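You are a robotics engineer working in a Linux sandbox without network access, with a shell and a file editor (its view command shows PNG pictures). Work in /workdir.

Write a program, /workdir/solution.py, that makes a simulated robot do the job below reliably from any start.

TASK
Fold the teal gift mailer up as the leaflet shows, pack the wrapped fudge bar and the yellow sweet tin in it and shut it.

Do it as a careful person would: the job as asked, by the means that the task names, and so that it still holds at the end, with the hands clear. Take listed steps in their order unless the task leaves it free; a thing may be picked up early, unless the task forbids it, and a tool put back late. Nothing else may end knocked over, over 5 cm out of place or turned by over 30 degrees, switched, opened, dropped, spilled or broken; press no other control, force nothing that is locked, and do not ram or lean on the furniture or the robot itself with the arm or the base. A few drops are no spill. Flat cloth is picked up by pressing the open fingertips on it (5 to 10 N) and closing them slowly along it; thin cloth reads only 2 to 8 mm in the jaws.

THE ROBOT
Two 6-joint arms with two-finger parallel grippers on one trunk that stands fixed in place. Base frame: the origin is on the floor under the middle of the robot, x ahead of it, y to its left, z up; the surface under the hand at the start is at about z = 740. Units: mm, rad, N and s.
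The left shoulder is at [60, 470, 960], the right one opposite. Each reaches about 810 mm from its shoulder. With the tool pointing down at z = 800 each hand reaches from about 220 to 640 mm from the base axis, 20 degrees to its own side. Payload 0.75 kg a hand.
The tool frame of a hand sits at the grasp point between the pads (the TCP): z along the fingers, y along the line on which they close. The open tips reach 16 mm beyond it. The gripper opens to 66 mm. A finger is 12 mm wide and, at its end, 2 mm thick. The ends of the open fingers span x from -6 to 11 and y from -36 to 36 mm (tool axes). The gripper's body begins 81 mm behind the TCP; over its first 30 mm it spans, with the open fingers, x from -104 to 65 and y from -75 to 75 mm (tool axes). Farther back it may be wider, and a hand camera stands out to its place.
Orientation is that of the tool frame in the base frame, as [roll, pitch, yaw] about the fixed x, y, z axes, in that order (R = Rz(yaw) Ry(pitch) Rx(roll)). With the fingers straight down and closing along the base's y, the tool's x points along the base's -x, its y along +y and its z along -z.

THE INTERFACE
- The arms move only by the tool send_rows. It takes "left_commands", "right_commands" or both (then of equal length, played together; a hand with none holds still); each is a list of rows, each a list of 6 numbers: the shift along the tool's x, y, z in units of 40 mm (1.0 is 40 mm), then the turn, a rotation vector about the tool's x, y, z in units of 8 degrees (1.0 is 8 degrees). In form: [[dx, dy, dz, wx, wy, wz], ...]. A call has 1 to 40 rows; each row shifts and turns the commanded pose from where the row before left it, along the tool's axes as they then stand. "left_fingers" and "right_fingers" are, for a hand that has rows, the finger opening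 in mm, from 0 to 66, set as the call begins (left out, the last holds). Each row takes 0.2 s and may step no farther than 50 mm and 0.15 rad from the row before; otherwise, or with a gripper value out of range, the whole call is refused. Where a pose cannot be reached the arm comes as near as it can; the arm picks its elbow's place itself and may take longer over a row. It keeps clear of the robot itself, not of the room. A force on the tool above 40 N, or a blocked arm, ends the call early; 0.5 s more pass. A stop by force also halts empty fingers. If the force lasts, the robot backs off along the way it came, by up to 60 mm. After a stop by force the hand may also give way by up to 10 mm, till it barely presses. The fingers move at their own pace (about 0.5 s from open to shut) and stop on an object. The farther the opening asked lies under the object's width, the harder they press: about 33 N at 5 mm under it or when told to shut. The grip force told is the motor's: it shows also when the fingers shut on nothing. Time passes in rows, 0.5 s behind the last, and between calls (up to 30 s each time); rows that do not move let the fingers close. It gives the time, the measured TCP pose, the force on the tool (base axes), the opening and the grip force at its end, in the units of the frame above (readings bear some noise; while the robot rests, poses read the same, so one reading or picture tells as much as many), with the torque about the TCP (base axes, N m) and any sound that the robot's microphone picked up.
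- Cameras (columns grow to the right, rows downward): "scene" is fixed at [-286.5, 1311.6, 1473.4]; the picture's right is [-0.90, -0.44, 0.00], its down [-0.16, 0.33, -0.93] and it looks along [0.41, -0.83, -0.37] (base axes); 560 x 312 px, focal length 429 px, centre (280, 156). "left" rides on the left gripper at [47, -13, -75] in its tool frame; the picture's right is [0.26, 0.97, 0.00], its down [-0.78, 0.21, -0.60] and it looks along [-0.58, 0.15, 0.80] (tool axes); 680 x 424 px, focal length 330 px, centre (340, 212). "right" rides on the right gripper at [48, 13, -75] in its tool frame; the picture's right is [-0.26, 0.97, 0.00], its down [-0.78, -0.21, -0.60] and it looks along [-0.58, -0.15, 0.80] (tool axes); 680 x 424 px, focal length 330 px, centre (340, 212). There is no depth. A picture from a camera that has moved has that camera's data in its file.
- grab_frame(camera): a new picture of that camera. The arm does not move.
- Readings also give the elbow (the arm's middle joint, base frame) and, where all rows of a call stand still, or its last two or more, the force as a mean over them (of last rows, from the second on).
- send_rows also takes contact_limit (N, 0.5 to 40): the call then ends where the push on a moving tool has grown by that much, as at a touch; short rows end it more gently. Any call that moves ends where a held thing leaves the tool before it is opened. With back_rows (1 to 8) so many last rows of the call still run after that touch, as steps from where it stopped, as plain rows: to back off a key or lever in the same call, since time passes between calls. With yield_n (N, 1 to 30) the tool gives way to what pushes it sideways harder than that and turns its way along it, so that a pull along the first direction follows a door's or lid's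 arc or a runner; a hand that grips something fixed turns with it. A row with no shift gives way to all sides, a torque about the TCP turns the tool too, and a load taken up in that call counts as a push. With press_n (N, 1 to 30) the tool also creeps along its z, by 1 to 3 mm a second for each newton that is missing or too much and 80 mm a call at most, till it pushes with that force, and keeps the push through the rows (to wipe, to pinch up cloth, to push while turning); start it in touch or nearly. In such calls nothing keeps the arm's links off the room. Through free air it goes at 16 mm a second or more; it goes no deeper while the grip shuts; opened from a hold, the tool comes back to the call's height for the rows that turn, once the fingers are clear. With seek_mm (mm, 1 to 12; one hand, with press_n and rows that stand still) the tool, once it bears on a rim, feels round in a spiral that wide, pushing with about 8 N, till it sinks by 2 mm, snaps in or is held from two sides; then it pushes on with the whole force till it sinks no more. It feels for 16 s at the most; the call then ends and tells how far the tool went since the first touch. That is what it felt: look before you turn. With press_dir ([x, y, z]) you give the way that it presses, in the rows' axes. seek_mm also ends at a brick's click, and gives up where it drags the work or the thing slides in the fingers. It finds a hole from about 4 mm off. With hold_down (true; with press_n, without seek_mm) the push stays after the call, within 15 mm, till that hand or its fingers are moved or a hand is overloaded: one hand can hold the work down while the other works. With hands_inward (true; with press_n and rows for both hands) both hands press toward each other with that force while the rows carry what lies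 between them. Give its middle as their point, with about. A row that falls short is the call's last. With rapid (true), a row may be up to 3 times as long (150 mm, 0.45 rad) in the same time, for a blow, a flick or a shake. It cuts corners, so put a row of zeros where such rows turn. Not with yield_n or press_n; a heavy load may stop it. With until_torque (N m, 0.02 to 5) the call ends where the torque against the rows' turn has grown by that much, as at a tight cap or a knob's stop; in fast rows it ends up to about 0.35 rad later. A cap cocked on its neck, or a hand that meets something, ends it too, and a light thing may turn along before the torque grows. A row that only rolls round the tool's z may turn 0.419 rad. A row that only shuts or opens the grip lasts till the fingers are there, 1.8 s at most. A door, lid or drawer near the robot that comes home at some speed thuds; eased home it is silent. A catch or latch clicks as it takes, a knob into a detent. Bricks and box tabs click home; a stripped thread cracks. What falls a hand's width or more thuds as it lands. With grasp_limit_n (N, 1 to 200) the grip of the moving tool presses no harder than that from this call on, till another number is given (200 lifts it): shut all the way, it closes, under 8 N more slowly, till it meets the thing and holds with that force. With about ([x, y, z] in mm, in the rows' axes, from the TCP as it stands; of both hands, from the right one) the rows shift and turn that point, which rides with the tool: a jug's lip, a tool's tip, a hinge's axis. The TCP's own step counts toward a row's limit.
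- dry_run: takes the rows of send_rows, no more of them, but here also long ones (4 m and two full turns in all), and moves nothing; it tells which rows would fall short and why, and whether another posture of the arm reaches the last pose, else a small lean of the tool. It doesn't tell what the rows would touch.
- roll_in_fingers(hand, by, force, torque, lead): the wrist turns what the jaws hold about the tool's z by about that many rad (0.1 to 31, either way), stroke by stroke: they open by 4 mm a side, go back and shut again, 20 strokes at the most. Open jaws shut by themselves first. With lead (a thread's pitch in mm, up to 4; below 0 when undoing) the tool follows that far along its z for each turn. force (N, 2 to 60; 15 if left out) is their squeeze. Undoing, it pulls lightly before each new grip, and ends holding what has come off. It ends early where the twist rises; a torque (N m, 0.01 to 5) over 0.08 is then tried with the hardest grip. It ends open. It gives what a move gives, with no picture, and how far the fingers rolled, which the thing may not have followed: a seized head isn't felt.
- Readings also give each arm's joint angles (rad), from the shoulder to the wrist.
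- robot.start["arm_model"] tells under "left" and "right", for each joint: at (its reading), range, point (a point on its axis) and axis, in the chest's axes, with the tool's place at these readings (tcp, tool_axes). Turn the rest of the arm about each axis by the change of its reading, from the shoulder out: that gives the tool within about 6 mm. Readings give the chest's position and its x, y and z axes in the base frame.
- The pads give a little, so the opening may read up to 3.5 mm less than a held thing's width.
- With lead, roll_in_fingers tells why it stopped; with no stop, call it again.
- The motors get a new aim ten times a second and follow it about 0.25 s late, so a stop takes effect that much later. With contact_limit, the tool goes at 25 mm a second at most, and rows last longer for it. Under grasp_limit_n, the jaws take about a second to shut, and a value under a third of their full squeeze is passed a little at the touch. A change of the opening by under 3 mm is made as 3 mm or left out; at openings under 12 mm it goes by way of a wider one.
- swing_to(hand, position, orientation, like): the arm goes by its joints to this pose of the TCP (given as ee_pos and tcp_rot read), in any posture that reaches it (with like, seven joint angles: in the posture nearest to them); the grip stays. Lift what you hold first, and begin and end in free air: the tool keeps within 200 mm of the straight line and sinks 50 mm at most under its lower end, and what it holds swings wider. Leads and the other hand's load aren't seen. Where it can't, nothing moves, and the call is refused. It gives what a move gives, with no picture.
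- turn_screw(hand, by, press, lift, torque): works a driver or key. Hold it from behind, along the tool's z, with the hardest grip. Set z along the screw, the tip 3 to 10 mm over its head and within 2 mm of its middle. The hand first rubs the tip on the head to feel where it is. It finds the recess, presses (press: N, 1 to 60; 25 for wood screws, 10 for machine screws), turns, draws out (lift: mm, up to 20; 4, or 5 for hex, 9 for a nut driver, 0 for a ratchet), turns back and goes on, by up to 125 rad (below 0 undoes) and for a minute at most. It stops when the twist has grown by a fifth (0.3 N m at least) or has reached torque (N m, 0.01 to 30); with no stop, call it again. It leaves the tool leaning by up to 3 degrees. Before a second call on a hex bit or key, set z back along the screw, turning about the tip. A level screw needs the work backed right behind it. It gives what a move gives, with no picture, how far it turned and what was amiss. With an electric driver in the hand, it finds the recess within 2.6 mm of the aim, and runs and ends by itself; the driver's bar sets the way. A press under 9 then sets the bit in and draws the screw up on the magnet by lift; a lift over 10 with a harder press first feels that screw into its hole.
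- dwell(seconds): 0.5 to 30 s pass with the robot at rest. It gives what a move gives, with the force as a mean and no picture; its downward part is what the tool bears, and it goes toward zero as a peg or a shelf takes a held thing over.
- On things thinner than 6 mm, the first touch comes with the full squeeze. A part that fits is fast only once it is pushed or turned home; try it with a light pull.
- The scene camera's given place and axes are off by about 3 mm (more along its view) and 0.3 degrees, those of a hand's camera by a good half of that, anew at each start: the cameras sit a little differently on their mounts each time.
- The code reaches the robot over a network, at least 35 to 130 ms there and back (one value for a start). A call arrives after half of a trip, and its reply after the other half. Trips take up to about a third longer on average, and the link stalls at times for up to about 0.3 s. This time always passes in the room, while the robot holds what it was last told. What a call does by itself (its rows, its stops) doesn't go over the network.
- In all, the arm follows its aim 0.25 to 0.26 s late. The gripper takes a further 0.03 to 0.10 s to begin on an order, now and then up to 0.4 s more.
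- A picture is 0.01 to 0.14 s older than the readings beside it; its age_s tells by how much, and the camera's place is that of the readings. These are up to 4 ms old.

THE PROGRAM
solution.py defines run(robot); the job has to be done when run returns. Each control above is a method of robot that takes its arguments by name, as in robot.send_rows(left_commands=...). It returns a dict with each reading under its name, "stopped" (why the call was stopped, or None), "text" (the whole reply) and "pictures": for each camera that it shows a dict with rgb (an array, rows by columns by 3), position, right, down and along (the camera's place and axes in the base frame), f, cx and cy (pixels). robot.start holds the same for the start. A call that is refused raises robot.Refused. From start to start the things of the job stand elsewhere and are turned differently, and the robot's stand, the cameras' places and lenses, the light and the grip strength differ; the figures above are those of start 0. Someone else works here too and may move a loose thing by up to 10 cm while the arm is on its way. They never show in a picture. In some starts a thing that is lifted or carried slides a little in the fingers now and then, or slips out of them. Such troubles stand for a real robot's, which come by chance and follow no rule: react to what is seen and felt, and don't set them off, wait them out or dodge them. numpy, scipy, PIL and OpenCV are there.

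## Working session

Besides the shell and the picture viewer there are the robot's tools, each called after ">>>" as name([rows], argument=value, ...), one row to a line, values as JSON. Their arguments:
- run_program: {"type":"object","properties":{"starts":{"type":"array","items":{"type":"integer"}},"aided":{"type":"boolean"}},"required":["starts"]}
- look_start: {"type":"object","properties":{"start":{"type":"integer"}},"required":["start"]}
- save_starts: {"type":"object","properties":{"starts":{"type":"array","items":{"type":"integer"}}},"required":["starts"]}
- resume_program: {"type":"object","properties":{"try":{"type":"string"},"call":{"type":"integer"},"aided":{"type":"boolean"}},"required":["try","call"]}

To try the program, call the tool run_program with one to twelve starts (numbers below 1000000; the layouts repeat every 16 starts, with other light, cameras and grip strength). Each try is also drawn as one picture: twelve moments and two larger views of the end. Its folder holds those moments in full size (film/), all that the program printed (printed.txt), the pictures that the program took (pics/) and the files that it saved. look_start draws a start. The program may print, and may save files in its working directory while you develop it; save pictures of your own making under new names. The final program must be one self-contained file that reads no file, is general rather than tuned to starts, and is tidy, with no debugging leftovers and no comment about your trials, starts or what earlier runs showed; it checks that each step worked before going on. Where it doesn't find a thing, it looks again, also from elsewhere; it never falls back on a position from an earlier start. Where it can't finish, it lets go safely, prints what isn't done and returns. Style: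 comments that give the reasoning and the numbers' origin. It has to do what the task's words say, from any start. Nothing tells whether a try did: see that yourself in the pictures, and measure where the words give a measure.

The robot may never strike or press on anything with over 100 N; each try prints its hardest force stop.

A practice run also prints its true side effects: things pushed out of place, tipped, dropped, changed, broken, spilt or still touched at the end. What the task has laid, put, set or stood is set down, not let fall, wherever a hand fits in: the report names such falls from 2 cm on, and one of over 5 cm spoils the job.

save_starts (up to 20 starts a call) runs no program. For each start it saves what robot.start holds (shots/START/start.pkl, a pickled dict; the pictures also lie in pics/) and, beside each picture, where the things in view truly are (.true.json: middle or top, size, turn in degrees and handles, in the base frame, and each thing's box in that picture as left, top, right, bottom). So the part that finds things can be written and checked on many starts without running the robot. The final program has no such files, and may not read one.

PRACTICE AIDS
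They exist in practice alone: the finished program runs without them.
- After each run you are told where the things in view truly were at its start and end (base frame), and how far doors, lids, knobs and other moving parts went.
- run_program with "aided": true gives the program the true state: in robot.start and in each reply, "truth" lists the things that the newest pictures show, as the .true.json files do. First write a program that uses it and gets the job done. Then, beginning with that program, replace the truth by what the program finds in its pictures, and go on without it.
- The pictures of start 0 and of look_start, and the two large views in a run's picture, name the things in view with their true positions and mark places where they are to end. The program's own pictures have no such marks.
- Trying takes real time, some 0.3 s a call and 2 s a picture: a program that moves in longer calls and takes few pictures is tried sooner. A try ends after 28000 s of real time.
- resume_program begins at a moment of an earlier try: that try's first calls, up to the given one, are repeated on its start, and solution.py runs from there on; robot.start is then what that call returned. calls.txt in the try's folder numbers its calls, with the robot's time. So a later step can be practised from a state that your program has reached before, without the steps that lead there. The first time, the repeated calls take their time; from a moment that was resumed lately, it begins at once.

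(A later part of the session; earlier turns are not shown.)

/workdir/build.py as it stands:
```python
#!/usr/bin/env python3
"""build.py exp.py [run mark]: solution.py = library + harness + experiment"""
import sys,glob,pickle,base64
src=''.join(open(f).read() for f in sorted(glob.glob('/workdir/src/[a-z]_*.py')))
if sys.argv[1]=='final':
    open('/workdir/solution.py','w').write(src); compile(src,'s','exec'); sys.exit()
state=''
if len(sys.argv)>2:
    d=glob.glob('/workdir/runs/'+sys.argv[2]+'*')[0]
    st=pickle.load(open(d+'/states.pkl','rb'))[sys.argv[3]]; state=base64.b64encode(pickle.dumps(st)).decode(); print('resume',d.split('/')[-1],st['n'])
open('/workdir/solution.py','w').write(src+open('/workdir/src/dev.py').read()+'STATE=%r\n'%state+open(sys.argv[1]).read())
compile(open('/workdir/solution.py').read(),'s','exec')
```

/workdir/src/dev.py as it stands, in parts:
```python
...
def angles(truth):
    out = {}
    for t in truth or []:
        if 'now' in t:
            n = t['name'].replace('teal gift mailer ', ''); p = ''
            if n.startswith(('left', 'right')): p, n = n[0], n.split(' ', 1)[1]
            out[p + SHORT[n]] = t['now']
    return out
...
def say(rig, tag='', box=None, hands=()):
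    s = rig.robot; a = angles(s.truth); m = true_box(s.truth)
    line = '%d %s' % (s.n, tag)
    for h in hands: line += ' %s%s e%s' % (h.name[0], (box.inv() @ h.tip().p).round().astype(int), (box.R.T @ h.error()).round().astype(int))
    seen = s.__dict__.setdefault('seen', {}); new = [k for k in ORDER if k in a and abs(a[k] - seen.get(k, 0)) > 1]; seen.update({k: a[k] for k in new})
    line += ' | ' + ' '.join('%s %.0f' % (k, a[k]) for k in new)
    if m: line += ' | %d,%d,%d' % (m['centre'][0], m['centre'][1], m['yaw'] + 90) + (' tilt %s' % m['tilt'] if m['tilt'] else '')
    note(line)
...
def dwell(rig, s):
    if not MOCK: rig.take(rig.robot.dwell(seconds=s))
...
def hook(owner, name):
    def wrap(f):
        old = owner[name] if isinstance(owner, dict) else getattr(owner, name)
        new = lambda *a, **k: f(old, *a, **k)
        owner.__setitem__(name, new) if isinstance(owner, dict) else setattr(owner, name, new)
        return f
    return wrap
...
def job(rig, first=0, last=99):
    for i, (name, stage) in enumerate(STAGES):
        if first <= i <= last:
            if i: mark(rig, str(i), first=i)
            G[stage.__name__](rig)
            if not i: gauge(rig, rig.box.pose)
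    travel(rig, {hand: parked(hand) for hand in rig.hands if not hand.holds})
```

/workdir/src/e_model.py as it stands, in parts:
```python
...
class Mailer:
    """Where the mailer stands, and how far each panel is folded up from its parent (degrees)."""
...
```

```bash
cd /workdir; cat src/g_sight.py; cat src/h_things.py
```

```text
# ---------------------------------------------------------------- seeing the half-folded mailer
# The hinged model is laid over a picture and moved till its outline lies on the teal card's.
# Its state is x, y, yaw and the angle of each hinge.

def panel_rims(step=4.0):
    """Points along all panels' outlines, the outward direction at each, and its panel's number."""
    rows = []
    for k, (_, _, _, outline) in enumerate(PANELS.values()):
        turn = np.sign(np.cross(outline, np.roll(outline, -1, 0))[:, 2].sum())
        for a, b in zip(outline, np.roll(outline, -1, 0)):
            along = unit(b - a)
            rows += [(*a + along * u, *np.cross(along, UP) * turn, k)
                     for u in np.arange(2, np.linalg.norm(b - a) - 1.9, step)]
    rows = np.array(rows)
    return rows[:, :3], rows[:, 3:6], rows[:, 6].astype(int)


def carried_by(name):
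    return [name] + carried_by(PANELS[name][0]) if name else []


RIM, RIM_OUT, RIM_PANEL = panel_rims()
CORNERS = np.vstack([panel[3] for panel in PANELS.values()])
CORNER_PANEL = np.repeat(np.arange(len(PANELS)), [len(panel[3]) for panel in PANELS.values()])
CREASE, CREASE_AXIS = np.array([(crease, np.cross(out, UP)) for _, crease, out, _ in PANELS.values()]).swapaxes(0, 1)
MOVES = np.array([[hinge in carried_by(name) for hinge in HINGES] for name in PANELS])
CAMERA_SPREAD = np.full(6, 1.0)      # what calibration leaves of a camera's error, in the units of nudged()
POOR_FIT = 0.03                      # share of unexplained pixels; a true fit leaves under 0.01


def state_of(box):
    return np.r_[box.pose.p[:2], box.pose.yaw(), [box.angles[name] for name in HINGES]]


def mailer_of(x):
    return Mailer(flat(*x[:3]), dict(zip(HINGES, x[3:])))


def on_faces(points, panel, frames, eye):
    """Where points of the blank's middle plane lie on the face that their panel turns to the eye."""
    p, R = frames
    side = np.sign(((eye - p) * R[:, :, 2]).sum(1) - CARD / 2)
    return np.einsum("nij,nj->ni", R[panel], points) + (p + R[:, :, 2] * side[:, None] * CARD / 2)[panel]


def at_pixels(image, uv, outside=0):
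    return cv2.remap(image, np.atleast_2d(uv.astype("f4")).reshape(len(uv), -1, 2), None, cv2.INTER_LINEAR,
                     borderValue=outside).reshape(uv.shape[:-1] + image.shape[2:])


class View:
    """What a camera sees, or would see, from one pose; both grippers hide part of it."""

    def __init__(self, pic, camera, fingers, other):
        self.pic, self.camera, self.hidden = pic, camera, fingers.astype("u1")
        centres, radii = other
        for uv, depth, radius in zip(*project(centres, camera, pic), radii):
            if depth > radius:
                cv2.circle(self.hidden, uv.astype(int).tolist(), int(pic["f"] * (radius + 4) / depth), 1, -1)

    def develop(self):
        """Sort the picture into card, clearly not card, and too dark or hidden to tell."""
        self.soft = cv2.GaussianBlur(self.pic["rgb"].astype("f4"), (0, 0), 0.9)
        teal, bright, seen = tealness(self.soft), self.soft.max(-1), self.hidden == 0
        self.card, self.clear = (teal > 0.22) & (bright > 22) & seen, (teal < 0.04) & (bright > 50) & seen
        self.votes = cv2.resize(self.clear.astype("f4") - self.card, None, fx=0.25, fy=0.25, interpolation=cv2.INTER_AREA)
        return self

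    def shadow(self, frames, camera, shrink=1):
        """The pixels that the model covers."""
        uv = project(on_faces(CORNERS, CORNER_PANEL, frames, camera.p), camera, self.pic)[0]
        uv = np.clip(((uv + 0.5) / shrink - 0.5) * 16, -1e5, 1e5).astype("i4")
        mask = np.zeros(np.array(self.hidden.shape) // shrink, "u1")
        for k in range(len(PANELS)):
            cv2.fillPoly(mask, [uv[CORNER_PANEL == k]], 1, shift=4)
        return mask

    def mismatch(self, frames):
        """Pixels of background under the model, less those of card."""
        return 16 * float(self.votes[self.shadow(frames, self.camera, 4) > 0].sum())

    def outline(self, frames, camera):
        """The rim points on the model's outline: pixel, outward direction, and how far each
        moves that way for a unit of each number of the state and of the camera's nudge."""
        p, R = frames
        points = on_faces(RIM, RIM_PANEL, frames, camera.p)
        outward = np.einsum("nij,nj->ni", R[RIM_PANEL], RIM_OUT)
        uv, depth = project(points, camera, self.pic)
        along = project(points + np.cross(outward, R[RIM_PANEL, :, 2]), camera, self.pic)[0] - uv
        across = along[:, ::-1] * (1, -1) / np.maximum(np.linalg.norm(along, axis=1), 1e-6)[:, None]
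        across *= np.sign(((project(points + outward, camera, self.pic)[0] - uv) * across).sum(1))[:, None]
        line = uv[:, None] + across[:, None] * vec(-4, -2, 2.5, 5)[:, None]
        keep = (at_pixels(self.shadow(frames, camera), line) == (1, 1, 0, 0)).all(1)
        keep &= ~at_pixels(self.hidden, line, 1).any(1) & (depth > 50)
        points, uv, depth, across, panel = (a[keep] for a in (points, uv, depth, across, RIM_PANEL))
        middle = (self.pic["cx"], self.pic["cy"])
        pull = np.c_[across * self.pic["f"], -(across * (uv - middle)).sum(1)] @ camera.R.T / depth[:, None]
        moment = np.cross(points, pull)
        axes, creases = np.einsum("nij,nj->ni", R, CREASE_AXIS), np.einsum("nij,nj->ni", R, CREASE) + p
        axes[0], creases[0] = UP, p[0]
        turns = np.radians(moment @ axes.T + pull @ np.cross(creases, axes).T)
        turns[:, 1:] *= MOVES[panel]
        return uv, across, np.c_[pull[:, :2], turns], -np.c_[pull, np.cross(points - camera.p, pull) / 300]

    def offsets(self, uv, across, reach):
        """How far outward from each pixel the card truly ends; nan where no end is seen within reach."""
        ticks = np.arange(-reach - 3, reach + 3.01, 0.5)
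        grid = uv[:, None] + across[:, None] * ticks[:, None]
        line = at_pixels(self.soft, grid)
        teal, colour = tealness(line), line[..., 1:].mean(-1) - line[..., 0]
        # an end: the colour falls most steeply here, with card 3 px before and none 3 px after
        fall = colour[:, 4:-8] - colour[:, 8:-4]
        ends = (teal[:, :-12] > 0.2) & (teal[:, 12:] < 0.06) & (at_pixels(self.hidden, grid, 1)[:, 12:] == 0)
        peak = ends & (fall >= np.roll(fall, 1, 1)) & (fall > np.roll(fall, -1, 1)) & (fall > 10)
        peak[:, [0, -1]] = False
        best = np.argmin(np.where(peak, np.abs(ticks[6:-6]) - fall / 40, np.inf), 1)
        return np.where(peak.any(1), ticks[6:-6][best], np.nan)


def refine(views, x, prior, spread, reaches):
    """Gauss-Newton steps that lay the outline on the edges seen. Returns the state, the cameras and its spread."""
    size, x = len(x), np.r_[x, np.zeros(6 * len(views))]
    prior, spread = np.r_[prior, np.zeros(6 * len(views))], np.r_[spread, np.tile(CAMERA_SPREAD, len(views))]
    for reach in reaches:
        frames, knowledge, pull = mailer_of(x).frames(), np.diag(spread ** -2), (prior - x) / spread ** 2
        for i, view in enumerate(views):
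            own = np.r_[:size, size + 6 * i:size + 6 * i + 6]
            uv, across, by_state, by_camera = view.outline(frames, nudged(view.camera, x[own[size:]]))
            off = view.offsets(uv, across, reach) if len(uv) else np.zeros(0)
            jac, off = np.c_[by_state, by_camera][np.isfinite(off)], off[np.isfinite(off)]
            # errors along one edge go together, so each point counts as 2.5 px; far ones count less
            weight = 1 / 2.5 ** 2 / (1 + (3 * off / reach) ** 2)
            knowledge[np.ix_(own, own)] += jac.T * weight @ jac
            pull[own] += jac.T * weight @ off
        x = x + np.linalg.solve(knowledge, pull)
    cameras = [nudged(view.camera, nudge) for view, nudge in zip(views, x[size:].reshape(-1, 6))]
    return x[:size], cameras, np.linalg.inv(knowledge)[:size, :size]


def unexplained(views, x, cameras):
    """The share of pixels that speak against a state, leaving out a seam of 3 px along its outline."""
    frames, seam, wrong, right = mailer_of(x).frames(), np.ones((7, 7), "u1"), 0, 1
    for view, camera in zip(views, cameras):
        mask = view.shadow(frames, camera)
        labels = ndi.label(view.card)[0]
        joined = np.isin(labels, np.unique(labels[mask > 0])) & view.card       # not the leaflet's drawings
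        solid = cv2.morphologyEx(view.clear.astype("u1"), cv2.MORPH_OPEN, seam)    # nor cut edges and slots
        packed = flat(*x[:3]) @ np.mgrid[-50:51:100, -75:76:150, 0:23:22].reshape(3, -1).T      # nor what is packed
        cv2.fillConvexPoly(solid, cv2.convexHull(project(packed, camera, view.pic)[0].astype("i4")), 0)
        wrong += (cv2.erode(mask, seam) & solid).sum() + (joined & (cv2.dilate(mask, seam) == 0)).sum()
        right += (view.card & (mask > 0)).sum()
    return wrong / (wrong + right)


def fit_mailer(views, guesses, spread):
    """The state that best explains the views, from guesses at it; the first is the likeliest.

    Returns the share of unexplained pixels, the state and its covariance.
    """
    def mismatch(x):
        frames = mailer_of(x).frames()
        return sum(view.mismatch(frames) for view in views)

    def descend(x):
        for size in (16, 8, 4):
            for k in np.flatnonzero(spread > 4).tolist() * 2:
                x = min((x + np.eye(len(x))[k] * size * u * (0.4 if k == 2 else 1) for u in (0, -1, 1)),
                        key=lambda y: mismatch(y) + 20 * (((y - guesses[0]) / spread) ** 2).sum())
        return x

    def polish(x):
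        prior = x if np.hypot(*(x - guesses[0])[:2]) > 40 else guesses[0]
        x, cameras, doubt = refine(views, x, prior, spread, (12, 12, 8, 6, 4, 3, 3))
        return unexplained(views, x, cameras), x, doubt

    best = polish(guesses[0])
    if best[0] > 0.004:                # less than one ear's worth
        rivals = [polish(descend(x)) for x in guesses]
        best = min([best] + rivals, key=lambda found: found[0] + 0.002 * (found is not best))
    if best[0] > POOR_FIT:             # someone may have moved it, by up to 10 cm
        shifts = np.mgrid[-120:121:30, -120:121:30, -40:41:20].reshape(3, -1).T
        seeds = sorted((guesses[0] + np.pad(d, (0, len(HINGES))) for d in shifts), key=mismatch)
        best = min([best] + [polish(descend(x)) for x in seeds[:3]], key=lambda found: found[0])
    return best


def best_view(rig, hand, doubt, wanted, rival, tried):
    """A new pose whose picture would leave the least doubt about the wanted numbers of the state.

    Card in front of card shows no outline, so it must also tell the model from a rival state.
    """
    frames, other, pic = rig.box.frames(), body(rig.other(hand)), dict(hand.lens, hand=hand, opening=66)
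    corners = on_faces(CORNERS, CORNER_PANEL, frames, rig.box.pose.p)
    target, fingers, options = (corners.min(0) + corners.max(0)) / 2, finger_mask(pic), []
    for yaw in np.arange(-110, 31, 35) * hand.side:
        for pitch, roll in (-15, 0), (10, -25), (10, 25), (10, 0), (35, 0):
            pose = viewpoint(hand, target, rz(yaw) @ ry(pitch) @ rx(roll) @ DOWN, 310)      # the blank just fits in
            pose.p[0] = max(pose.p[0], 215)                                                # off the robot's chest
            q = hand.solve(pose)[0]
            camera = hand.camera(q)
            if has_room(rig, hand, pose, 25) and all(np.linalg.norm(camera.p - eye) > 60 for eye in tried):
                view = View(pic, camera, fingers, other)
                jac = np.hstack(view.outline(frames, camera)[2:]) / 2.5
                knowledge = jac.T @ jac + block_diag(np.linalg.inv(doubt), np.diag(CAMERA_SPREAD ** -2))
                unsure = np.log(np.diag(np.linalg.inv(knowledge))[wanted] + 0.5).sum()
                differs = view.shadow(frames, camera, 4) != view.shadow(rival, camera, 4)
                telling = min(16 * (differs & (view.hidden[::4, ::4] == 0)).sum(), 1500)    # pixels; half an ear is plenty
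                options.append((unsure - telling / 300 + np.abs(q - hand.aim).max() / 4, pose))
    if not options:
        raise Failed("the %s hand has no view of the mailer" % hand.name)
    return min(options, key=lambda option: option[0])[1]


def take_view(rig, hand):
    other, pic = rig.other(hand), rig.look(hand)
    return View(pic, hand.camera(pic["q"]), finger_mask(pic), balls(other, other.q, other.opening)).develop()


def inspect(rig, hand, expected=None, likely=True):
    """Look at the mailer after a step that should have brought some panels to the expected angles.

    Updates the model and returns its angles. Without likely, the step was cut short.
    """
    hand = rig.other(hand) if hand.holds else hand
    expected, other = expected or {}, rig.other(hand)
    before, after = state_of(rig.box), state_of(rig.box.folded(expected))
    changed = [3 + HINGES.index(name) for name in expected]
    # A step shoves the mailer by some 15 mm; a folded panel creeps by a few degrees, a flat one stays flat.
    spread = np.r_[15, 15, 8, np.where(np.abs(after[3:]) < 0.5, 0.3, 3)]
    spread[changed] = 15
    guesses = [after, (after + before) / 2, before][::1 if likely else -1] if expected else [after]
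    rig.box, rival = mailer_of(guesses[0]), mailer_of(guesses[-1]).frames()
    if not other.holds:
        attempt(rig, lambda: travel(rig, {other: parked(other)}))
    views, tried, doubt = [], [], np.diag(spread ** 2)
    for _ in range(6):
        pose = best_view(rig, hand, doubt, [0, 1, 2] + changed, rival, tried)
        tried.append(hand.camera(hand.solve(pose)[0]).p)
        if not attempt(rig, lambda: travel(rig, {hand: pose}, {hand: 66}, rest=3)):
            continue
        views = views[-1:] + [take_view(rig, hand)]        # older ones may be from before it was moved
        wrong, x, doubt = fit_mailer(views, guesses, spread)
        if wrong > POOR_FIT:
            doubt = np.diag(spread ** 2)
            continue
        rig.box, sure = mailer_of(x), np.sqrt(np.diag(doubt))
        if len(views) > 1 or (sure[:3].max() < 2.5 and (sure[changed] < 5).all()):
            return rig.box.angles
    raise Failed("the mailer could not be made out")


# ---------------------------------------------------------------- the fudge bar and the tin

THICK = 18.0                         # of both
# Width as the jaws read it, and the grip in N; the bar's stays under the 7 N that dents soft food.
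THINGS = {"tin": (46, 15), "fudge bar": (36, 4)}


def white_patches(view, mask, floor):
    """Patches of a mask that have a label's size, 57 x 36 mm: contour, pose, and the share of its frame it fills."""
    white = cv2.morphologyEx(ndi.binary_fill_holes(mask).astype("u1"), cv2.MORPH_OPEN, np.ones((5, 5), "u1"))
    for contour in cv2.findContours(white, cv2.RETR_EXTERNAL, cv2.CHAIN_APPROX_NONE)[0]:
        rim = on_plane(rays(cv2.convexHull(contour)[:, 0], view.pic), view.camera, floor + THICK)[:, :2].astype("f4")
        m = cv2.moments(rim)
        if not 1200 < m["m00"] < 2700:
            continue
        x, y = m["m10"] / m["m00"], m["m01"] / m["m00"]
        spread, axes = np.linalg.eigh([[m["mu20"], m["mu11"]], [m["mu11"], m["mu02"]]])
        if 225 < x < 720 and -300 < y < 365 and 1.4 < np.sqrt(spread[1] / spread[0]) < 1.8:      # on the work top
            yaw = (np.degrees(np.arctan2(axes[1, 1], axes[0, 1])) + 90) % 180 - 90
            yield contour[:, 0], Pose((x, y, floor), rz(yaw)), m["m00"] / np.prod(cv2.minAreaRect(rim)[1])


def find_labels(view, floor):
    """Poses of the things whose white top label is in full view, if they lie at this height."""
    soft = view.soft + 6
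    warmth = (soft[..., 0] - soft[..., 2]) / soft.sum(-1)          # the labels are 0.11 under the wood
    table = project(np.mgrid[220:721:5, -300:361:5, TABLE:TABLE + 1].reshape(3, -1).T, view.camera, view.pic)[0]
    table = table[at_pixels(view.clear.astype("u1"), table) > 0]
    if len(table) < 100:
        return {}
    wood = np.median(at_pixels(warmth, table))
    plain = (tealness(view.soft) < 0.12) & (soft.max(-1) > 45) & (view.hidden == 0)
    found, near_hidden = [], cv2.dilate(view.hidden, np.ones((5, 5), "u1"))
    for level in wood + np.linspace(-0.08, -0.005, 7):             # the hand's shadow warms a label by up to 0.08
        for contour, pose, fill in white_patches(view, plain & (warmth < level), floor):
            inside, ends = (project(pose @ [(x, y, THICK) for x in (-a, a) for y in (-11, 11)], view.camera, view.pic)[0]
                            for a in (18, 32))
            label, around = (np.median(at_pixels(warmth, uv)) for uv in (inside, ends))
            # the tin's label is an oval (0.79 of its frame) on yellow, the bar's fills its frame and lies on tan
            name, low, high = ("tin", 0.18, 1) if fill < 0.87 else ("fudge bar", 0.07, 0.24)
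            if low < around - label < high and not at_pixels(near_hidden, np.vstack([ends, contour]), 1).any():
                found.append((abs(level - label - 0.05), name, pose))
    return {name: pose for _, name, pose in sorted(found, key=lambda f: -f[0])}     # the best-suited level counts


def on_floor(box, thing):
    return (np.abs((box.pose.inv() @ thing.p)[:2]) < (WALL, SIDE)).all()


def spot_things(rig, hand):
    """Take a picture and note where the things in it lie, on the table or in the mailer."""
    view = take_view(rig, hand)
    found = find_labels(view, TABLE)
    found.update({name: pose for name, pose in find_labels(view, TABLE + CARD).items() if on_floor(rig.box, pose)})
    rig.things.update(found)
    return found


def find_thing(rig, name):
    """Look where a thing was last seen, then all over the left of the table and into the mailer."""
    hand = rig.left
    spots = [rig.things[name].p] if name in rig.things else []
    spots += [vec(x, y, TABLE) for x, y in ((330, 160), (500, 120), (320, 280), (480, 250), (350, 30), (560, 0), (600, 180))]
    travel(rig, {rig.right: parked(rig.right)})
    for yaw in (-30, -90):                     # from a second side, as the lid or a finger may hide it
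        for spot in spots + [rig.box.pose.p]:
            pose = overlook(hand, spot, 340, yaw)
            if has_room(rig, hand, pose, 15) and attempt(rig, lambda: travel(rig, {hand: pose}, {hand: 66}, rest=3)):
                if name in spot_things(rig, hand):
                    return rig.things[name]
    raise Failed("the %s was not found" % name)


def check_held(hand, name):
    if abs(hand.opening - THINGS[name][0] + 1) > 4:        # the pads give by up to 3.5 mm
        raise Failed("the %s is not in the fingers" % name)


def pick(rig, name, grips):
    """Take a thing by its long sides with the first fingertip pose (in its frame) that the arm reaches; returns it."""
    hand, thing = rig.left, find_thing(rig, name)
    grip = next((g for g in grips if hand.reaches(thing @ g) and hand.reaches((thing @ g).moved(UP * 50))), None)
    if grip is None:
        raise Failed("the %s is out of reach" % name)
    # A last look from close by, with the whole label between the fingers: someone may have moved it meanwhile.
    travel(rig, {hand: thing @ grip @ Pose((25, 0, -80), np.eye(3))}, {hand: 66}, rest=3)
    again = spot_things(rig, hand).get(name)
    if again is None or np.linalg.norm(again.p - thing.p) > 20 or abs(again.R[:, 0] @ thing.R[:, 1]) > sind(15):
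        raise Failed("the %s is no longer where it was" % name)
    # So near, the hand's shadow can cut a corner off the label, so its turn is taken from the first look.
    goal = Pose(again.p, thing.R) @ grip
    rig.place({hand: [backed(goal, 35), goal]}, 60)
    rig.grip({hand: 0}, 14, grasp_limit_n=THINGS[name][1])      # under so light a limit the jaws shut slowly
    check_held(hand, name)
    return grip


def put_aside(rig, name, place):
    """Carry a thing to a place, just high enough to pass over the other one."""
    hand, lift = rig.left, UP * (THICK + 6)
    # Leaning, the hand reaches farther: a lot along the thing, a little across it. The tips stay 5 over the table.
    grip = pick(rig, name, [Pose((0, 0, 5 + abs(along) / 12 + 33 * sind(abs(cross))), rx(cross) @ ry(-along) @ DOWN)
                            for cross in (0, 7, -7, 13, -13) for along in (0, 12, -12, 24, -24, 36, -36, 48, -48)])
    rig.move({hand: [hand.goal().moved(lift), (place @ grip).moved(lift)]}, 120)
    check_held(hand, name)
    rig.move({hand: place @ grip}, 30, rest=1)
    rig.grip({hand: 66}, 3, grasp_limit_n=200)
    rig.move({hand: hand.goal().moved(UP * 50)}, 100)
    rig.things[name] = place
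    if np.linalg.norm(find_thing(rig, name).p - place.p) > 15:
        raise Failed("the %s is not at its place" % name)


def clear_table(rig):
    """The blank needs the middle of the table, so both things go to its near left corner, a finger's room apart."""
    names, places = list(THINGS), [flat(298, y, 0) for y in (328, 258)]
    for _ in range(10):
        for name in names:
            if name not in rig.things:
                find_thing(rig, name)
        name = min(names, key=lambda n: places[0].gap(rig.things[n])[0])       # so that the place is sure to be free
        if attempt(rig, lambda: put_aside(rig, name, places[0])):
            names.remove(name)
            places.pop(0)
        if not names:
            return
    raise Failed("the table could not be cleared")
```

```bash
cd /workdir; cp -r src bak/081; cat > exp/s3.py <<'E'
SPOIL=[96]
@hook(G,'shut')
def _shut(old, rig, hand):
    t=SPOIL.pop(0) if SPOIL else None
    keep_=Mailer.folded
    if t: Mailer.folded=lambda s,c: keep_(s,{k:(t if k=='tuck' and v==119 else v) for k,v in c.items()})
    try: old(rig, hand)
    finally: Mailer.folded=keep_
def experiment(rig, first=0):
    job(rig, first)
    dwell(rig, 10); say(rig, 'end'); print('done', {k: round(v) for k, v in angles(rig.robot.truth).items()})
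E
./build.py exp/s3.py 071_start102 'folding the wings'
```

```text
resume 071_start102 608
```

>>> resume_program(try="071_start102", call=608, aided=true)

```text
start 102: the program ran to its end; ended at 1419 s after 42 calls; force stops 0; side effects: none; picture: runs/081_start102/film.png
truly, at the start (base frame, mm): teal gift mailer middle [368.0, -170.0, 741.0], turned -88.0 degrees; wrapped fudge bar middle [337.0, 178.0, 749.0], turned -28.0 degrees; teal gift mailer inside top [372.0, -170.0, 743.0], turned -88.0 degrees; yellow sweet tin middle [469.0, 84.0, 749.0], turned 2.0 degrees; teal gift mailer right back ear middle [454.0, -277.0, 741.0], turned to 0.0 degrees (shut 90.0, open 0.0); teal gift mailer right outer wall middle [372.0, -289.0, 741.0], turned to -0.0 degrees (shut 90.0, open 0.0); teal gift mailer right wall top middle [373.0, -323.0, 741.0], turned to 0.0 degrees (shut 90.0, open 0.0); teal gift mailer right inner wall middle [373.0, -356.0, 741.0], turned to 0.0 degrees (shut 90.0, open 0.0); teal gift mailer right lid wing middle [538.0, -265.0, 741.0], turned to 0.0 degrees (shut 90.0, open 0.0); teal gift mailer back wall middle [453.0, -168.0, 741.0], turned to -0.0 degrees (shut 90.0, open 0.0); teal gift mailer right front ear middle [289.0, -281.0, 741.0], turned to -0.0 degrees (shut 90.0, open 0.0); teal gift mailer lid middle [535.0, -166.0, 741.0], turned to -0.0 degrees (shut 90.0, open 0.0); teal gift mailer front wall middle [285.0, -173.0, 741.0], turned to 0.0 degrees (shut 90.0, open 0.0); leaflet middle [525.0, -539.0, 873.0], turned -96.0 degrees; teal gift mailer tuck flap middle [613.0, -164.0, 741.0], turned to -0.0 degrees (shut 90.0, open 0.0); teal gift mailer left back ear middle [448.0, -60.0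, 741.0], turned to 0.0 degrees (shut 90.0, open 0.0)
truly, at the end (base frame, mm): teal gift mailer middle [368.0, 92.0, 741.0], turned -98.0 degrees; teal gift mailer left wall top middle [381.0, 177.0, 803.0], turned to 89.6 degrees (shut 90.0, open 0.0); teal gift mailer lid middle [368.0, 92.0, 800.0], turned to 91.4 degrees (shut 90.0, open 0.0); teal gift mailer left outer wall middle [381.0, 180.0, 772.0], turned to 89.5 degrees (shut 90.0, open 0.0); teal gift mailer left inner wall middle [380.0, 173.0, 773.0], turned to 89.7 degrees (shut 90.0, open 0.0); teal gift mailer front wall middle [315.0, 100.0, 772.0], turned to 89.3 degrees (shut 90.0, open 0.0); teal gift mailer tuck flap middle [318.0, 100.0, 771.0], turned to 88.2 degrees (shut 90.0, open 0.0); teal gift mailer back wall middle [420.0, 85.0, 772.0], turned to 91.1 degrees (shut 90.0, open 0.0); teal gift mailer right wall top middle [355.0, 8.0, 802.0], turned to 93.0 degrees (shut 90.0, open 0.0); leaflet middle [526.0, -539.0, 873.0], turned -96.0 degrees; teal gift mailer right lid wing middle [358.0, 16.0, 778.0], turned to 90.9 degrees (shut 90.0, open 0.0); teal gift mailer right inner wall middle [356.0, 12.0, 772.0], turned to 86.3 degrees (shut 90.0, open 0.0); teal gift mailer right outer wall middle [355.0, 5.0, 772.0], turned to 89.6 degrees (shut 90.0, open 0.0)
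truly, parts that move: teal gift mailer right back ear turns from 90 (shut) to 0 (open) degrees: 0 at the start, 0 to 0 on the way, 0 at the end; teal gift mailer right outer wall turns from 90 (shut) to 0 (open) degrees: -0 at the start, -0 to 90.1 on the way, 89.6 at the end; teal gift mailer right wall top turns from 90 (shut) to 0 (open) degrees: 0 at the start, 0 to 94.2 on the way, 93 at the end; teal gift mailer right inner wall turns from 90 (shut) to 0 (open) degrees: 0 at the start, 0 to 89.7 on the way, 86.3 at the end; teal gift mailer right lid wing turns from 90 (shut) to 0 (open) degrees: 0 at the start, 0 to 91 on the way, 90.9 at the end; teal gift mailer back wall turns from 90 (shut) to 0 (open) degrees: -0 at the start, -0 to 91.3 on the way, 91.1 at the end; teal gift mailer right front ear turns from 90 (shut) to 0 (open) degrees: -0 at the start, -0 to 89.5 on the way, 89.5 at the end; teal gift mailer lid turns from 90 (shut) to 0 (open) degrees: -0 at the start, -6.7 to 91.5 on the way, 91.4 at the end
done {'lT': 90, 'lW': 91, 'LID': 91, 'lO': 90, 'lI': 90, 'FW': 89, 'TF': 88, 'BW': 91, 'rT': 93, 'rW': 91, 'rI': 86, 'rO': 90}
tries 3 trouble 0
```

```bash
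cd /workdir; cat runs/081*/log.txt | cut -c1-220
```

```text
mark 6 608
== shutting the lid
609 pin_side.travel:10 o16.8 r[   0 -117   94] e[0 2 1] | FW 90 BW 90 LID -7 TF 74 lO 90 lT 90 lI 90 lW 91 rO 90 rT 90 rI 90 rW 91 | 368,91,-8
610 pin_side.place:11 o16.8 r[  -1 -100   60] e[-1  0 -2] |  | 368,91,-8
611 pin_side.place:11 o16.8 r[  -2 -100   62] e[-2  1 -1] |  | 368,91,-8
612 pin_side.place:11 o16.8 r[ -1 -99  63] e[-1  1  0] |  | 368,91,-8
613 pin_side.place:11 o16.8 r[  0 -99  63] e[0 1 1] |  | 368,91,-8
614 pin_side:12 o21.3 r[  3 -84  53] e[14 16 39] | rT 91 | 368,92,-8
616 shut.place:28 l[ 51 -24 167] e[1 1 0] | rT 92 rI 89 | 368,92,-8
617 shut:29 l[-10 -24 132] e[4 1 5] | BW 91 LID 29 TF 77 | 368,92,-8
618 shut:31 o49.3 l[ -7 -25 124] e[3 0 5] | LID 32 TF 100 | 368,92,-8
619 shut:34 o49.3 l[-20 -26 103] e[ 4 -1  7] | LID 47 TF 102 | 368,92,-8
620 shut:34 o49.7 l[-24 -26  91] e[ 4 -1  6] | LID 55 TF 104 | 368,92,-8
621 shut:34 o50.8 l[-23 -28  87] e[ 4 -3 11] | FW 91 LID 58 rT 93 rI 88 | 368,92,-8
622 shut:34 o50.0 l[-21 -28  87] e[ 6 -3 16] | BW 89 LID 60 TF 105 | 368,92,-8
   STOP 623 stopped in row 2 (left hand): the held thing left the tool; the commanded pose is now the measured one
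624 shut:38 o49.3 l[-27 -27  81] e[ 4 -2  5] | BW 91 LID 72 TF 103 rT 94 rI 86 | 368,92,-9
625 shut:38 o56.7 l[-34 -24  79] e[6 1 4] | LID 78 TF 100 | 368,92,-9
626 shut:38 o63.7 l[-37 -24  74] e[7 1 5] | FW 90 LID 84 TF 95 | 368,92,-9
627 shut:39 o63.3 l[-39 -22  66] e[ 9 -2 10] | LID 91 TF 88 | 368,92,-9
628 shut.let_go:40 o63.7 l[-38 -20 136] e[1 2 0] |  | 368,92,-9
629 shut.let_go:41 o18.2 r[  5 -88 121] e[ 3  1 -2] |  | 368,92,-8
632 seen 1 0.000 x 367(+2) y 90(-3) yaw -8(+0) LID 86(-5) TF 91(+3)? rI 93(+7)
634 seen 2 0.000 x 368(+2) y 91(-2) yaw -8(+0) LID 87(-4) TF 91(+3) rI 93(+7)
mark shutting the lid 634
== pressing the lid home
635 press_lid.travel:3 l[-38   1 106] e[2 1 0] | rFE 90 | 368,92,-8
636 press_lid:4 l[-39   2  60] e[ 7 -5 13] |  | 368,92,-8
637 press_lid.let_go:5 l[-40   2 129] e[-1  0 -1] |  | 368,92,-8
639 seen 1 0.000 x 368(+2) y 91(-3) yaw -8(+0) LID 86(-5) TF 90(+2)? rI 93(+7)
641 seen 2 0.002 x 372(+7) y 92(-1) yaw -8(+0) LID 86(-6) TF 92(+4) rI 93(+7)
== pressing the lid home
643 press_lid:4 l[-42   1  60] e[ 8 -5 18] |  | 368,92,-8
644 press_lid.let_go:5 l[-41   4 129] e[ 1  3 -1] |  | 368,92,-8
646 seen 1 0.000 x 369(+3) y 94(+0) yaw -9(-0) LID 96(+4)? TF 83(-6) rI 93(+7)
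648 seen 2 0.000 x 372(+6) y 93(-0) yaw -9(-0) LID 98(+7)? TF 82(-7) rI 93(+7)
mark pressing the lid home 648
650 end |  | 368,92,-8
```

```bash
cd /workdir; sed -i 's/SPOIL=\[96\]/SPOIL=[68]/' exp/s3.py; ./build.py exp/s3.py 071_start102 'folding the wings'
```

```text
resume 071_start102 608
```

>>> resume_program(try="071_start102", call=608, aided=true)

```text
start 102: the program ran to its end; ended at 1507 s after 76 calls; force stops 0; side effects: none; picture: runs/082_start102/film.png
truly, at the start (base frame, mm): teal gift mailer middle [368.0, -170.0, 741.0], turned -88.0 degrees; wrapped fudge bar middle [337.0, 178.0, 749.0], turned -28.0 degrees; teal gift mailer inside top [372.0, -170.0, 743.0], turned -88.0 degrees; yellow sweet tin middle [469.0, 84.0, 749.0], turned 2.0 degrees; teal gift mailer right back ear middle [454.0, -277.0, 741.0], turned to 0.0 degrees (shut 90.0, open 0.0); teal gift mailer right outer wall middle [372.0, -289.0, 741.0], turned to -0.0 degrees (shut 90.0, open 0.0); teal gift mailer right wall top middle [373.0, -323.0, 741.0], turned to 0.0 degrees (shut 90.0, open 0.0); teal gift mailer right inner wall middle [373.0, -356.0, 741.0], turned to 0.0 degrees (shut 90.0, open 0.0); teal gift mailer right lid wing middle [538.0, -265.0, 741.0], turned to 0.0 degrees (shut 90.0, open 0.0); teal gift mailer back wall middle [453.0, -168.0, 741.0], turned to -0.0 degrees (shut 90.0, open 0.0); teal gift mailer right front ear middle [289.0, -281.0, 741.0], turned to -0.0 degrees (shut 90.0, open 0.0); teal gift mailer lid middle [535.0, -166.0, 741.0], turned to -0.0 degrees (shut 90.0, open 0.0); teal gift mailer front wall middle [285.0, -173.0, 741.0], turned to 0.0 degrees (shut 90.0, open 0.0); leaflet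 middle [525.0, -539.0, 873.0], turned -96.0 degrees; teal gift mailer tuck flap middle [613.0, -164.0, 741.0], turned to -0.0 degrees (shut 90.0, open 0.0); teal gift mailer left back ear middle [448.0, -60.0, 741.0], turned to 0.0 degrees (shut 90.0, open 0.0)
truly, at the end (base frame, mm): teal gift mailer middle [391.0, 90.0, 741.0], turned -116.0 degrees; wrapped fudge bar middle [378.0, 112.0, 752.0], turned -116.0 degrees; teal gift mailer inside top [394.0, 88.0, 743.0], turned -116.0 degrees; yellow sweet tin middle [401.0, 58.0, 752.0], turned -117.0 degrees; teal gift mailer right lid wing middle [380.0, 9.0, 852.0], turned to 90.8 degrees (shut 90.0, open 0.0); teal gift mailer tuck flap middle [407.0, 82.0, 917.0], turned to 60.1 degrees (shut 90.0, open 0.0); teal gift mailer right wall top middle [354.0, 13.0, 802.0], turned to 94.9 degrees (shut 90.0, open 0.0); teal gift mailer right outer wall middle [352.0, 10.0, 772.0], turned to 89.6 degrees (shut 90.0, open 0.0); teal gift mailer right inner wall middle [355.0, 16.0, 772.0], turned to 85.4 degrees (shut 90.0, open 0.0); teal gift mailer lid middle [434.0, 69.0, 854.0], turned to 5.6 degrees (shut 90.0, open 0.0); teal gift mailer front wall middle [343.0, 113.0, 772.0], turned to 90.5 degrees (shut 90.0, open 0.0); teal gift mailer left lid wing middle [447.0, 148.0, 852.0], turned to 90.8 degrees (shut 90.0, open 0.0); teal gift mailer back wall middle [439.0, 66.0, 772.0], turned to 90.3 degrees (shut 90.0, open 0.0); teal gift mailer left wall top middle [428.0, 166.0, 803.0], turned to 89.6 degrees (shut 90.0, open 0.0); teal gift mailer left inner wall middle [426.0, 163.0, 773.0], turned to 89.7 degrees (shut 90.0, open 0.0); teal gift mailer left outer wall middle [429.0, 169.0, 772.0],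 turned to 89.5 degrees (shut 90.0, open 0.0)
truly, parts that move: teal gift mailer right back ear turns from 90 (shut) to 0 (open) degrees: 0 at the start, 0 to 0 on the way, 0 at the end; teal gift mailer right outer wall turns from 90 (shut) to 0 (open) degrees: -0 at the start, -0 to 89.9 on the way, 89.6 at the end; teal gift mailer right wall top turns from 90 (shut) to 0 (open) degrees: 0 at the start, 0 to 94.9 on the way, 94.9 at the end; teal gift mailer right inner wall turns from 90 (shut) to 0 (open) degrees: 0 at the start, 0 to 89.7 on the way, 85.4 at the end; teal gift mailer right lid wing turns from 90 (shut) to 0 (open) degrees: 0 at the start, 0 to 91 on the way, 90.8 at the end; teal gift mailer back wall turns from 90 (shut) to 0 (open) degrees: -0 at the start, -0 to 91.3 on the way, 90.3 at the end; teal gift mailer right front ear turns from 90 (shut) to 0 (open) degrees: -0 at the start, -0 to 89.7 on the way, 89.5 at the end; teal gift mailer lid turns from 90 (shut) to 0 (open) degrees: -0 at the start, -46 to 85.9 on the way, 5.6 at the end
FAILED shutting the lid did not work [('job', 2286), ('shut_lid', 2073), ('<lambda>', 2245), ('_until', 2265), ('until', 1907)]
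tries 5 trouble 8
```

```bash
cd /workdir; cat runs/082*/log.txt | cut -c1-220
```

```text
mark 6 608
== shutting the lid
609 pin_side.travel:10 o16.8 r[   0 -117   94] e[0 2 1] | FW 90 BW 90 LID -7 TF 74 lO 90 lT 90 lI 90 lW 91 rO 90 rT 90 rI 90 rW 91 | 368,91,-8
610 pin_side.place:11 o16.8 r[  -1 -101   60] e[-1 -1 -2] |  | 368,91,-8
611 pin_side.place:11 o16.8 r[  -1 -100   62] e[-1  0 -1] |  | 368,91,-8
612 pin_side.place:11 o16.8 r[  0 -99  63] e[0 1 0] |  | 368,91,-8
613 pin_side:12 o21.7 r[  1 -84  54] e[12 16 39] | rT 91 | 368,93,-8
615 shut.place:28 l[ 51 -24 168] e[1 1 1] |  | 368,93,-8
616 shut:29 l[-10 -23 133] e[5 2 6] | BW 91 LID 29 TF 77 | 368,93,-8
617 shut:31 o61.6 l[-10 -24 130] e[4 1 3] | LID 32 TF 75 | 368,93,-8
618 shut:34 o58.8 l[-25 -23 108] e[5 2 5] | LID 47 TF 81 | 368,93,-8
619 shut:34 o59.1 l[-30 -24  96] e[5 1 5] | LID 56 | 368,93,-8
620 shut:34 o58.8 l[-30 -25  83] e[3 0 4] | LID 66 | 368,93,-8
621 shut:34 o58.8 l[-30 -26  77] e[ 1 -1  4] | LID 71 TF 78 | 368,93,-8
622 shut:38 o47.9 l[-30 -26  79] e[ 2 -1  3] | LID 74 TF 76 rT 92 rI 89 | 368,93,-8
623 shut:38 o56.3 l[-34 -25  78] e[6 0 4] | LID 78 TF 73 | 368,93,-8
624 shut:38 o64.4 l[-36 -25  74] e[8 0 6] | LID 83 TF 66 | 368,93,-8
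625 shut:39 o64.0 l[-36 -25  72] e[11 -4 15] | FW 91 LID 86 TF 54 | 368,93,-8
626 shut.let_go:40 o64.0 l[-35 -23 142] e[1 2 0] | LID 49 TF 57 | 368,93,-8
627 shut.let_go:41 o18.2 r[  1 -87 124] e[0 1 1] |  | 368,94,-8
630 seen 1 0.000 x 368(+2) y 93(-2) yaw -8(+0) LID 49(-0) TF 56(-1) rI 93(+4)
== shutting the lid
631 pin_side.travel:10 o18.2 r[   1 -118   94] e[1 1 1] | rFE 90 | 368,94,-8
632 pin_side.place:11 o18.2 r[   0 -101   63] e[0 0 0] |  | 368,94,-8
633 pin_side:12 o21.7 r[  1 -83  53] e[12 17 39] |  | 368,95,-8
635 pinch_tuck.place:2 o26.2 l[-63  53 117] e[-1  1 -1] |  | 368,95,-8
636 pinch_tuck.pinch:3 o1.8 l[-61  53 119] e[1 1 1] | BW 90 | 368,95,-8
638 reopen:5 o1.8 l[ 32  52 190] e[2 0 3] | LID -4 | 368,95,-8
639 fold_tuck:5 o4.5 l[ 26  47 134] e[-11  -5  -3] | BW 85 LID 34 TF 102 lW 93 rI 86 | 396,88,-24 tilt 2
640 fold_tuck:6 o2.1 l[ 21  50 169] e[-2 -2 -3] | BW 90 LID 22 TF 57 lW 91 | 394,88,-23 tilt 1
641 fold_tuck:7 o30.1 l[  5 146 176] e[1 1 0] | LID 6 TF 60 | 394,88,-23 tilt 1
642 reopen.let_go:8 o18.2 r[  5 -87 123] e[1 2 0] |  | 395,90,-23
645 seen 1 0.002 x 395(+3) y 90(-2) yaw -23(+0) LID 9(+3) TF 56(-4) lW 92(+1) rT 90(-5) rI 93(+8) rW 91(+0)?
646 attempt.travel:4 l[-173   18  209] e[ 2  1 -1] | rT 95 | 395,90,-23
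647 seen 2 0.001 x 395(+3) y 90(-1) yaw -23(+0) LID 7(+1) TF 59(-1) lW 91(+0) rT 90(-5) rI 93(+8) rW 91(+0)
649 pin_side.place:11 o18.2 r[   0 -101   61] e[ 0 -1 -1] |  | 395,90,-23
650 pin_side.place:11 o18.2 r[   0 -100   61] e[ 0  0 -1] |  | 395,90,-23
    651 right hand out of reach, approached as far as the arm can: row 14 (row 14: the arm would meet the robot's body; short by 5.0 mm and 0.017 rad)
TROUBLE the right hand fell short
651 pin_side:12 o21.0 r[  0 -83  54] e[0 0 0] |  | 396,92,-23
652 back_off:2 l[-173   20  208] e[ 1  2 -1] |  | 396,92,-23
653 back_off:6 l[-173   20  208] e[ 1  2 -1] |  | 396,92,-23
    654 right hand out of reach, approached as far as the arm can: row 1 (row 1: the arm would meet the robot's body; short by 10.0 mm and 0.017 rad)
TROUBLE the right hand fell short
654 back_off:2 o21.0 r[  0 -83  54] e[0 0 0] |  | 396,92,-23
657 seen 1 0.002 x 390(+2) y 90(-1) yaw -26(+0) LID 7(+1) TF 60(-0) rT 90(-5) rI 93(+8)
== shutting the lid
    659 right hand out of reach, approached as far as the arm can: row 15 (row 15: the arm can't take that pose from this posture; short by 21.0 mm and 0.122 rad)
TROUBLE the right hand fell short
660 back_off:2 l[-138   79  289] e[ 0  1 -1] |  | 391,90,-26
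661 back_off:6 l[-138   79  289] e[ 0  1 -1] |  | 391,90,-26
662 back_off:2 o18.2 r[ 124 -194  102] e[-3 -2 -7] |  | 391,90,-26
663 back_off:6 o32.2 r[ 124 -194  102] e[-3 -2 -8] |  | 391,90,-26
666 seen 1 0.002 x 391(+3) y 90(-0) yaw -26(+0) LID 7(+1) TF 59(-1) rT 90(-5)
== shutting the lid
    669 right hand out of reach, approached as far as the arm can: row 2 (row 2: the arm would meet the robot's body; short by 12.0 mm and 0.0 rad)
TROUBLE the right hand fell short
669 pin_side.place:11 o18.2 r[  -2 -117   80] e[0 0 0] |  | 391,90,-26
670 back_off:2 l[-141   78  290] e[-1  0  0] |  | 391,90,-26
671 back_off:6 l[-141   78  290] e[-1  0  0] |  | 391,90,-26
    672 right hand out of reach, approached as far as the arm can: row 1 (row 1: the arm would meet the robot's body; short by 4.0 mm and 0.0 rad)
TROUBLE the right hand fell short
672 back_off:2 o18.2 r[  -2 -117   80] e[0 0 0] |  | 391,90,-26
675 seen 1 0.001 x 391(+3) y 90(-0) yaw -26(+0) LID 7(+1) TF 60(-1) rT 90(-5) rI 93(+8)
== shutting the lid
    678 right hand out of reach, approached as far as the arm can: row 2 (row 2: the arm would meet the robot's body; short by 10.0 mm and 0.0 rad)
TROUBLE the right hand fell short
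678 pin_side.place:11 o18.2 r[   1 -113   80] e[0 0 0] |  | 391,90,-26
679 back_off:2 l[-139   78  291] e[-1  0  0] |  | 391,90,-26
680 back_off:6 l[-139   78  291] e[-1  1  0] |  | 391,90,-26
    681 right hand out of reach, approached as far as the arm can: row 1 (row 1: the arm would meet the robot's body; short by 4.0 mm and 0.0 rad)
TROUBLE the right hand fell short
681 back_off:2 o18.2 r[   0 -112   79] e[0 0 0] |  | 391,90,-26
684 seen 1 0.002 x 391(+3) y 91(-0) yaw -26(+0) LID 7(+1) TF 60(-0) rT 90(-5) rI 93(+8)
TROUBLE shutting the lid did not work
FAILED shutting the lid did not work [('job', 2286), ('shut_lid', 2073), ('<lambda>', 2245), ('_until', 2265), ('until', 1907)]
```

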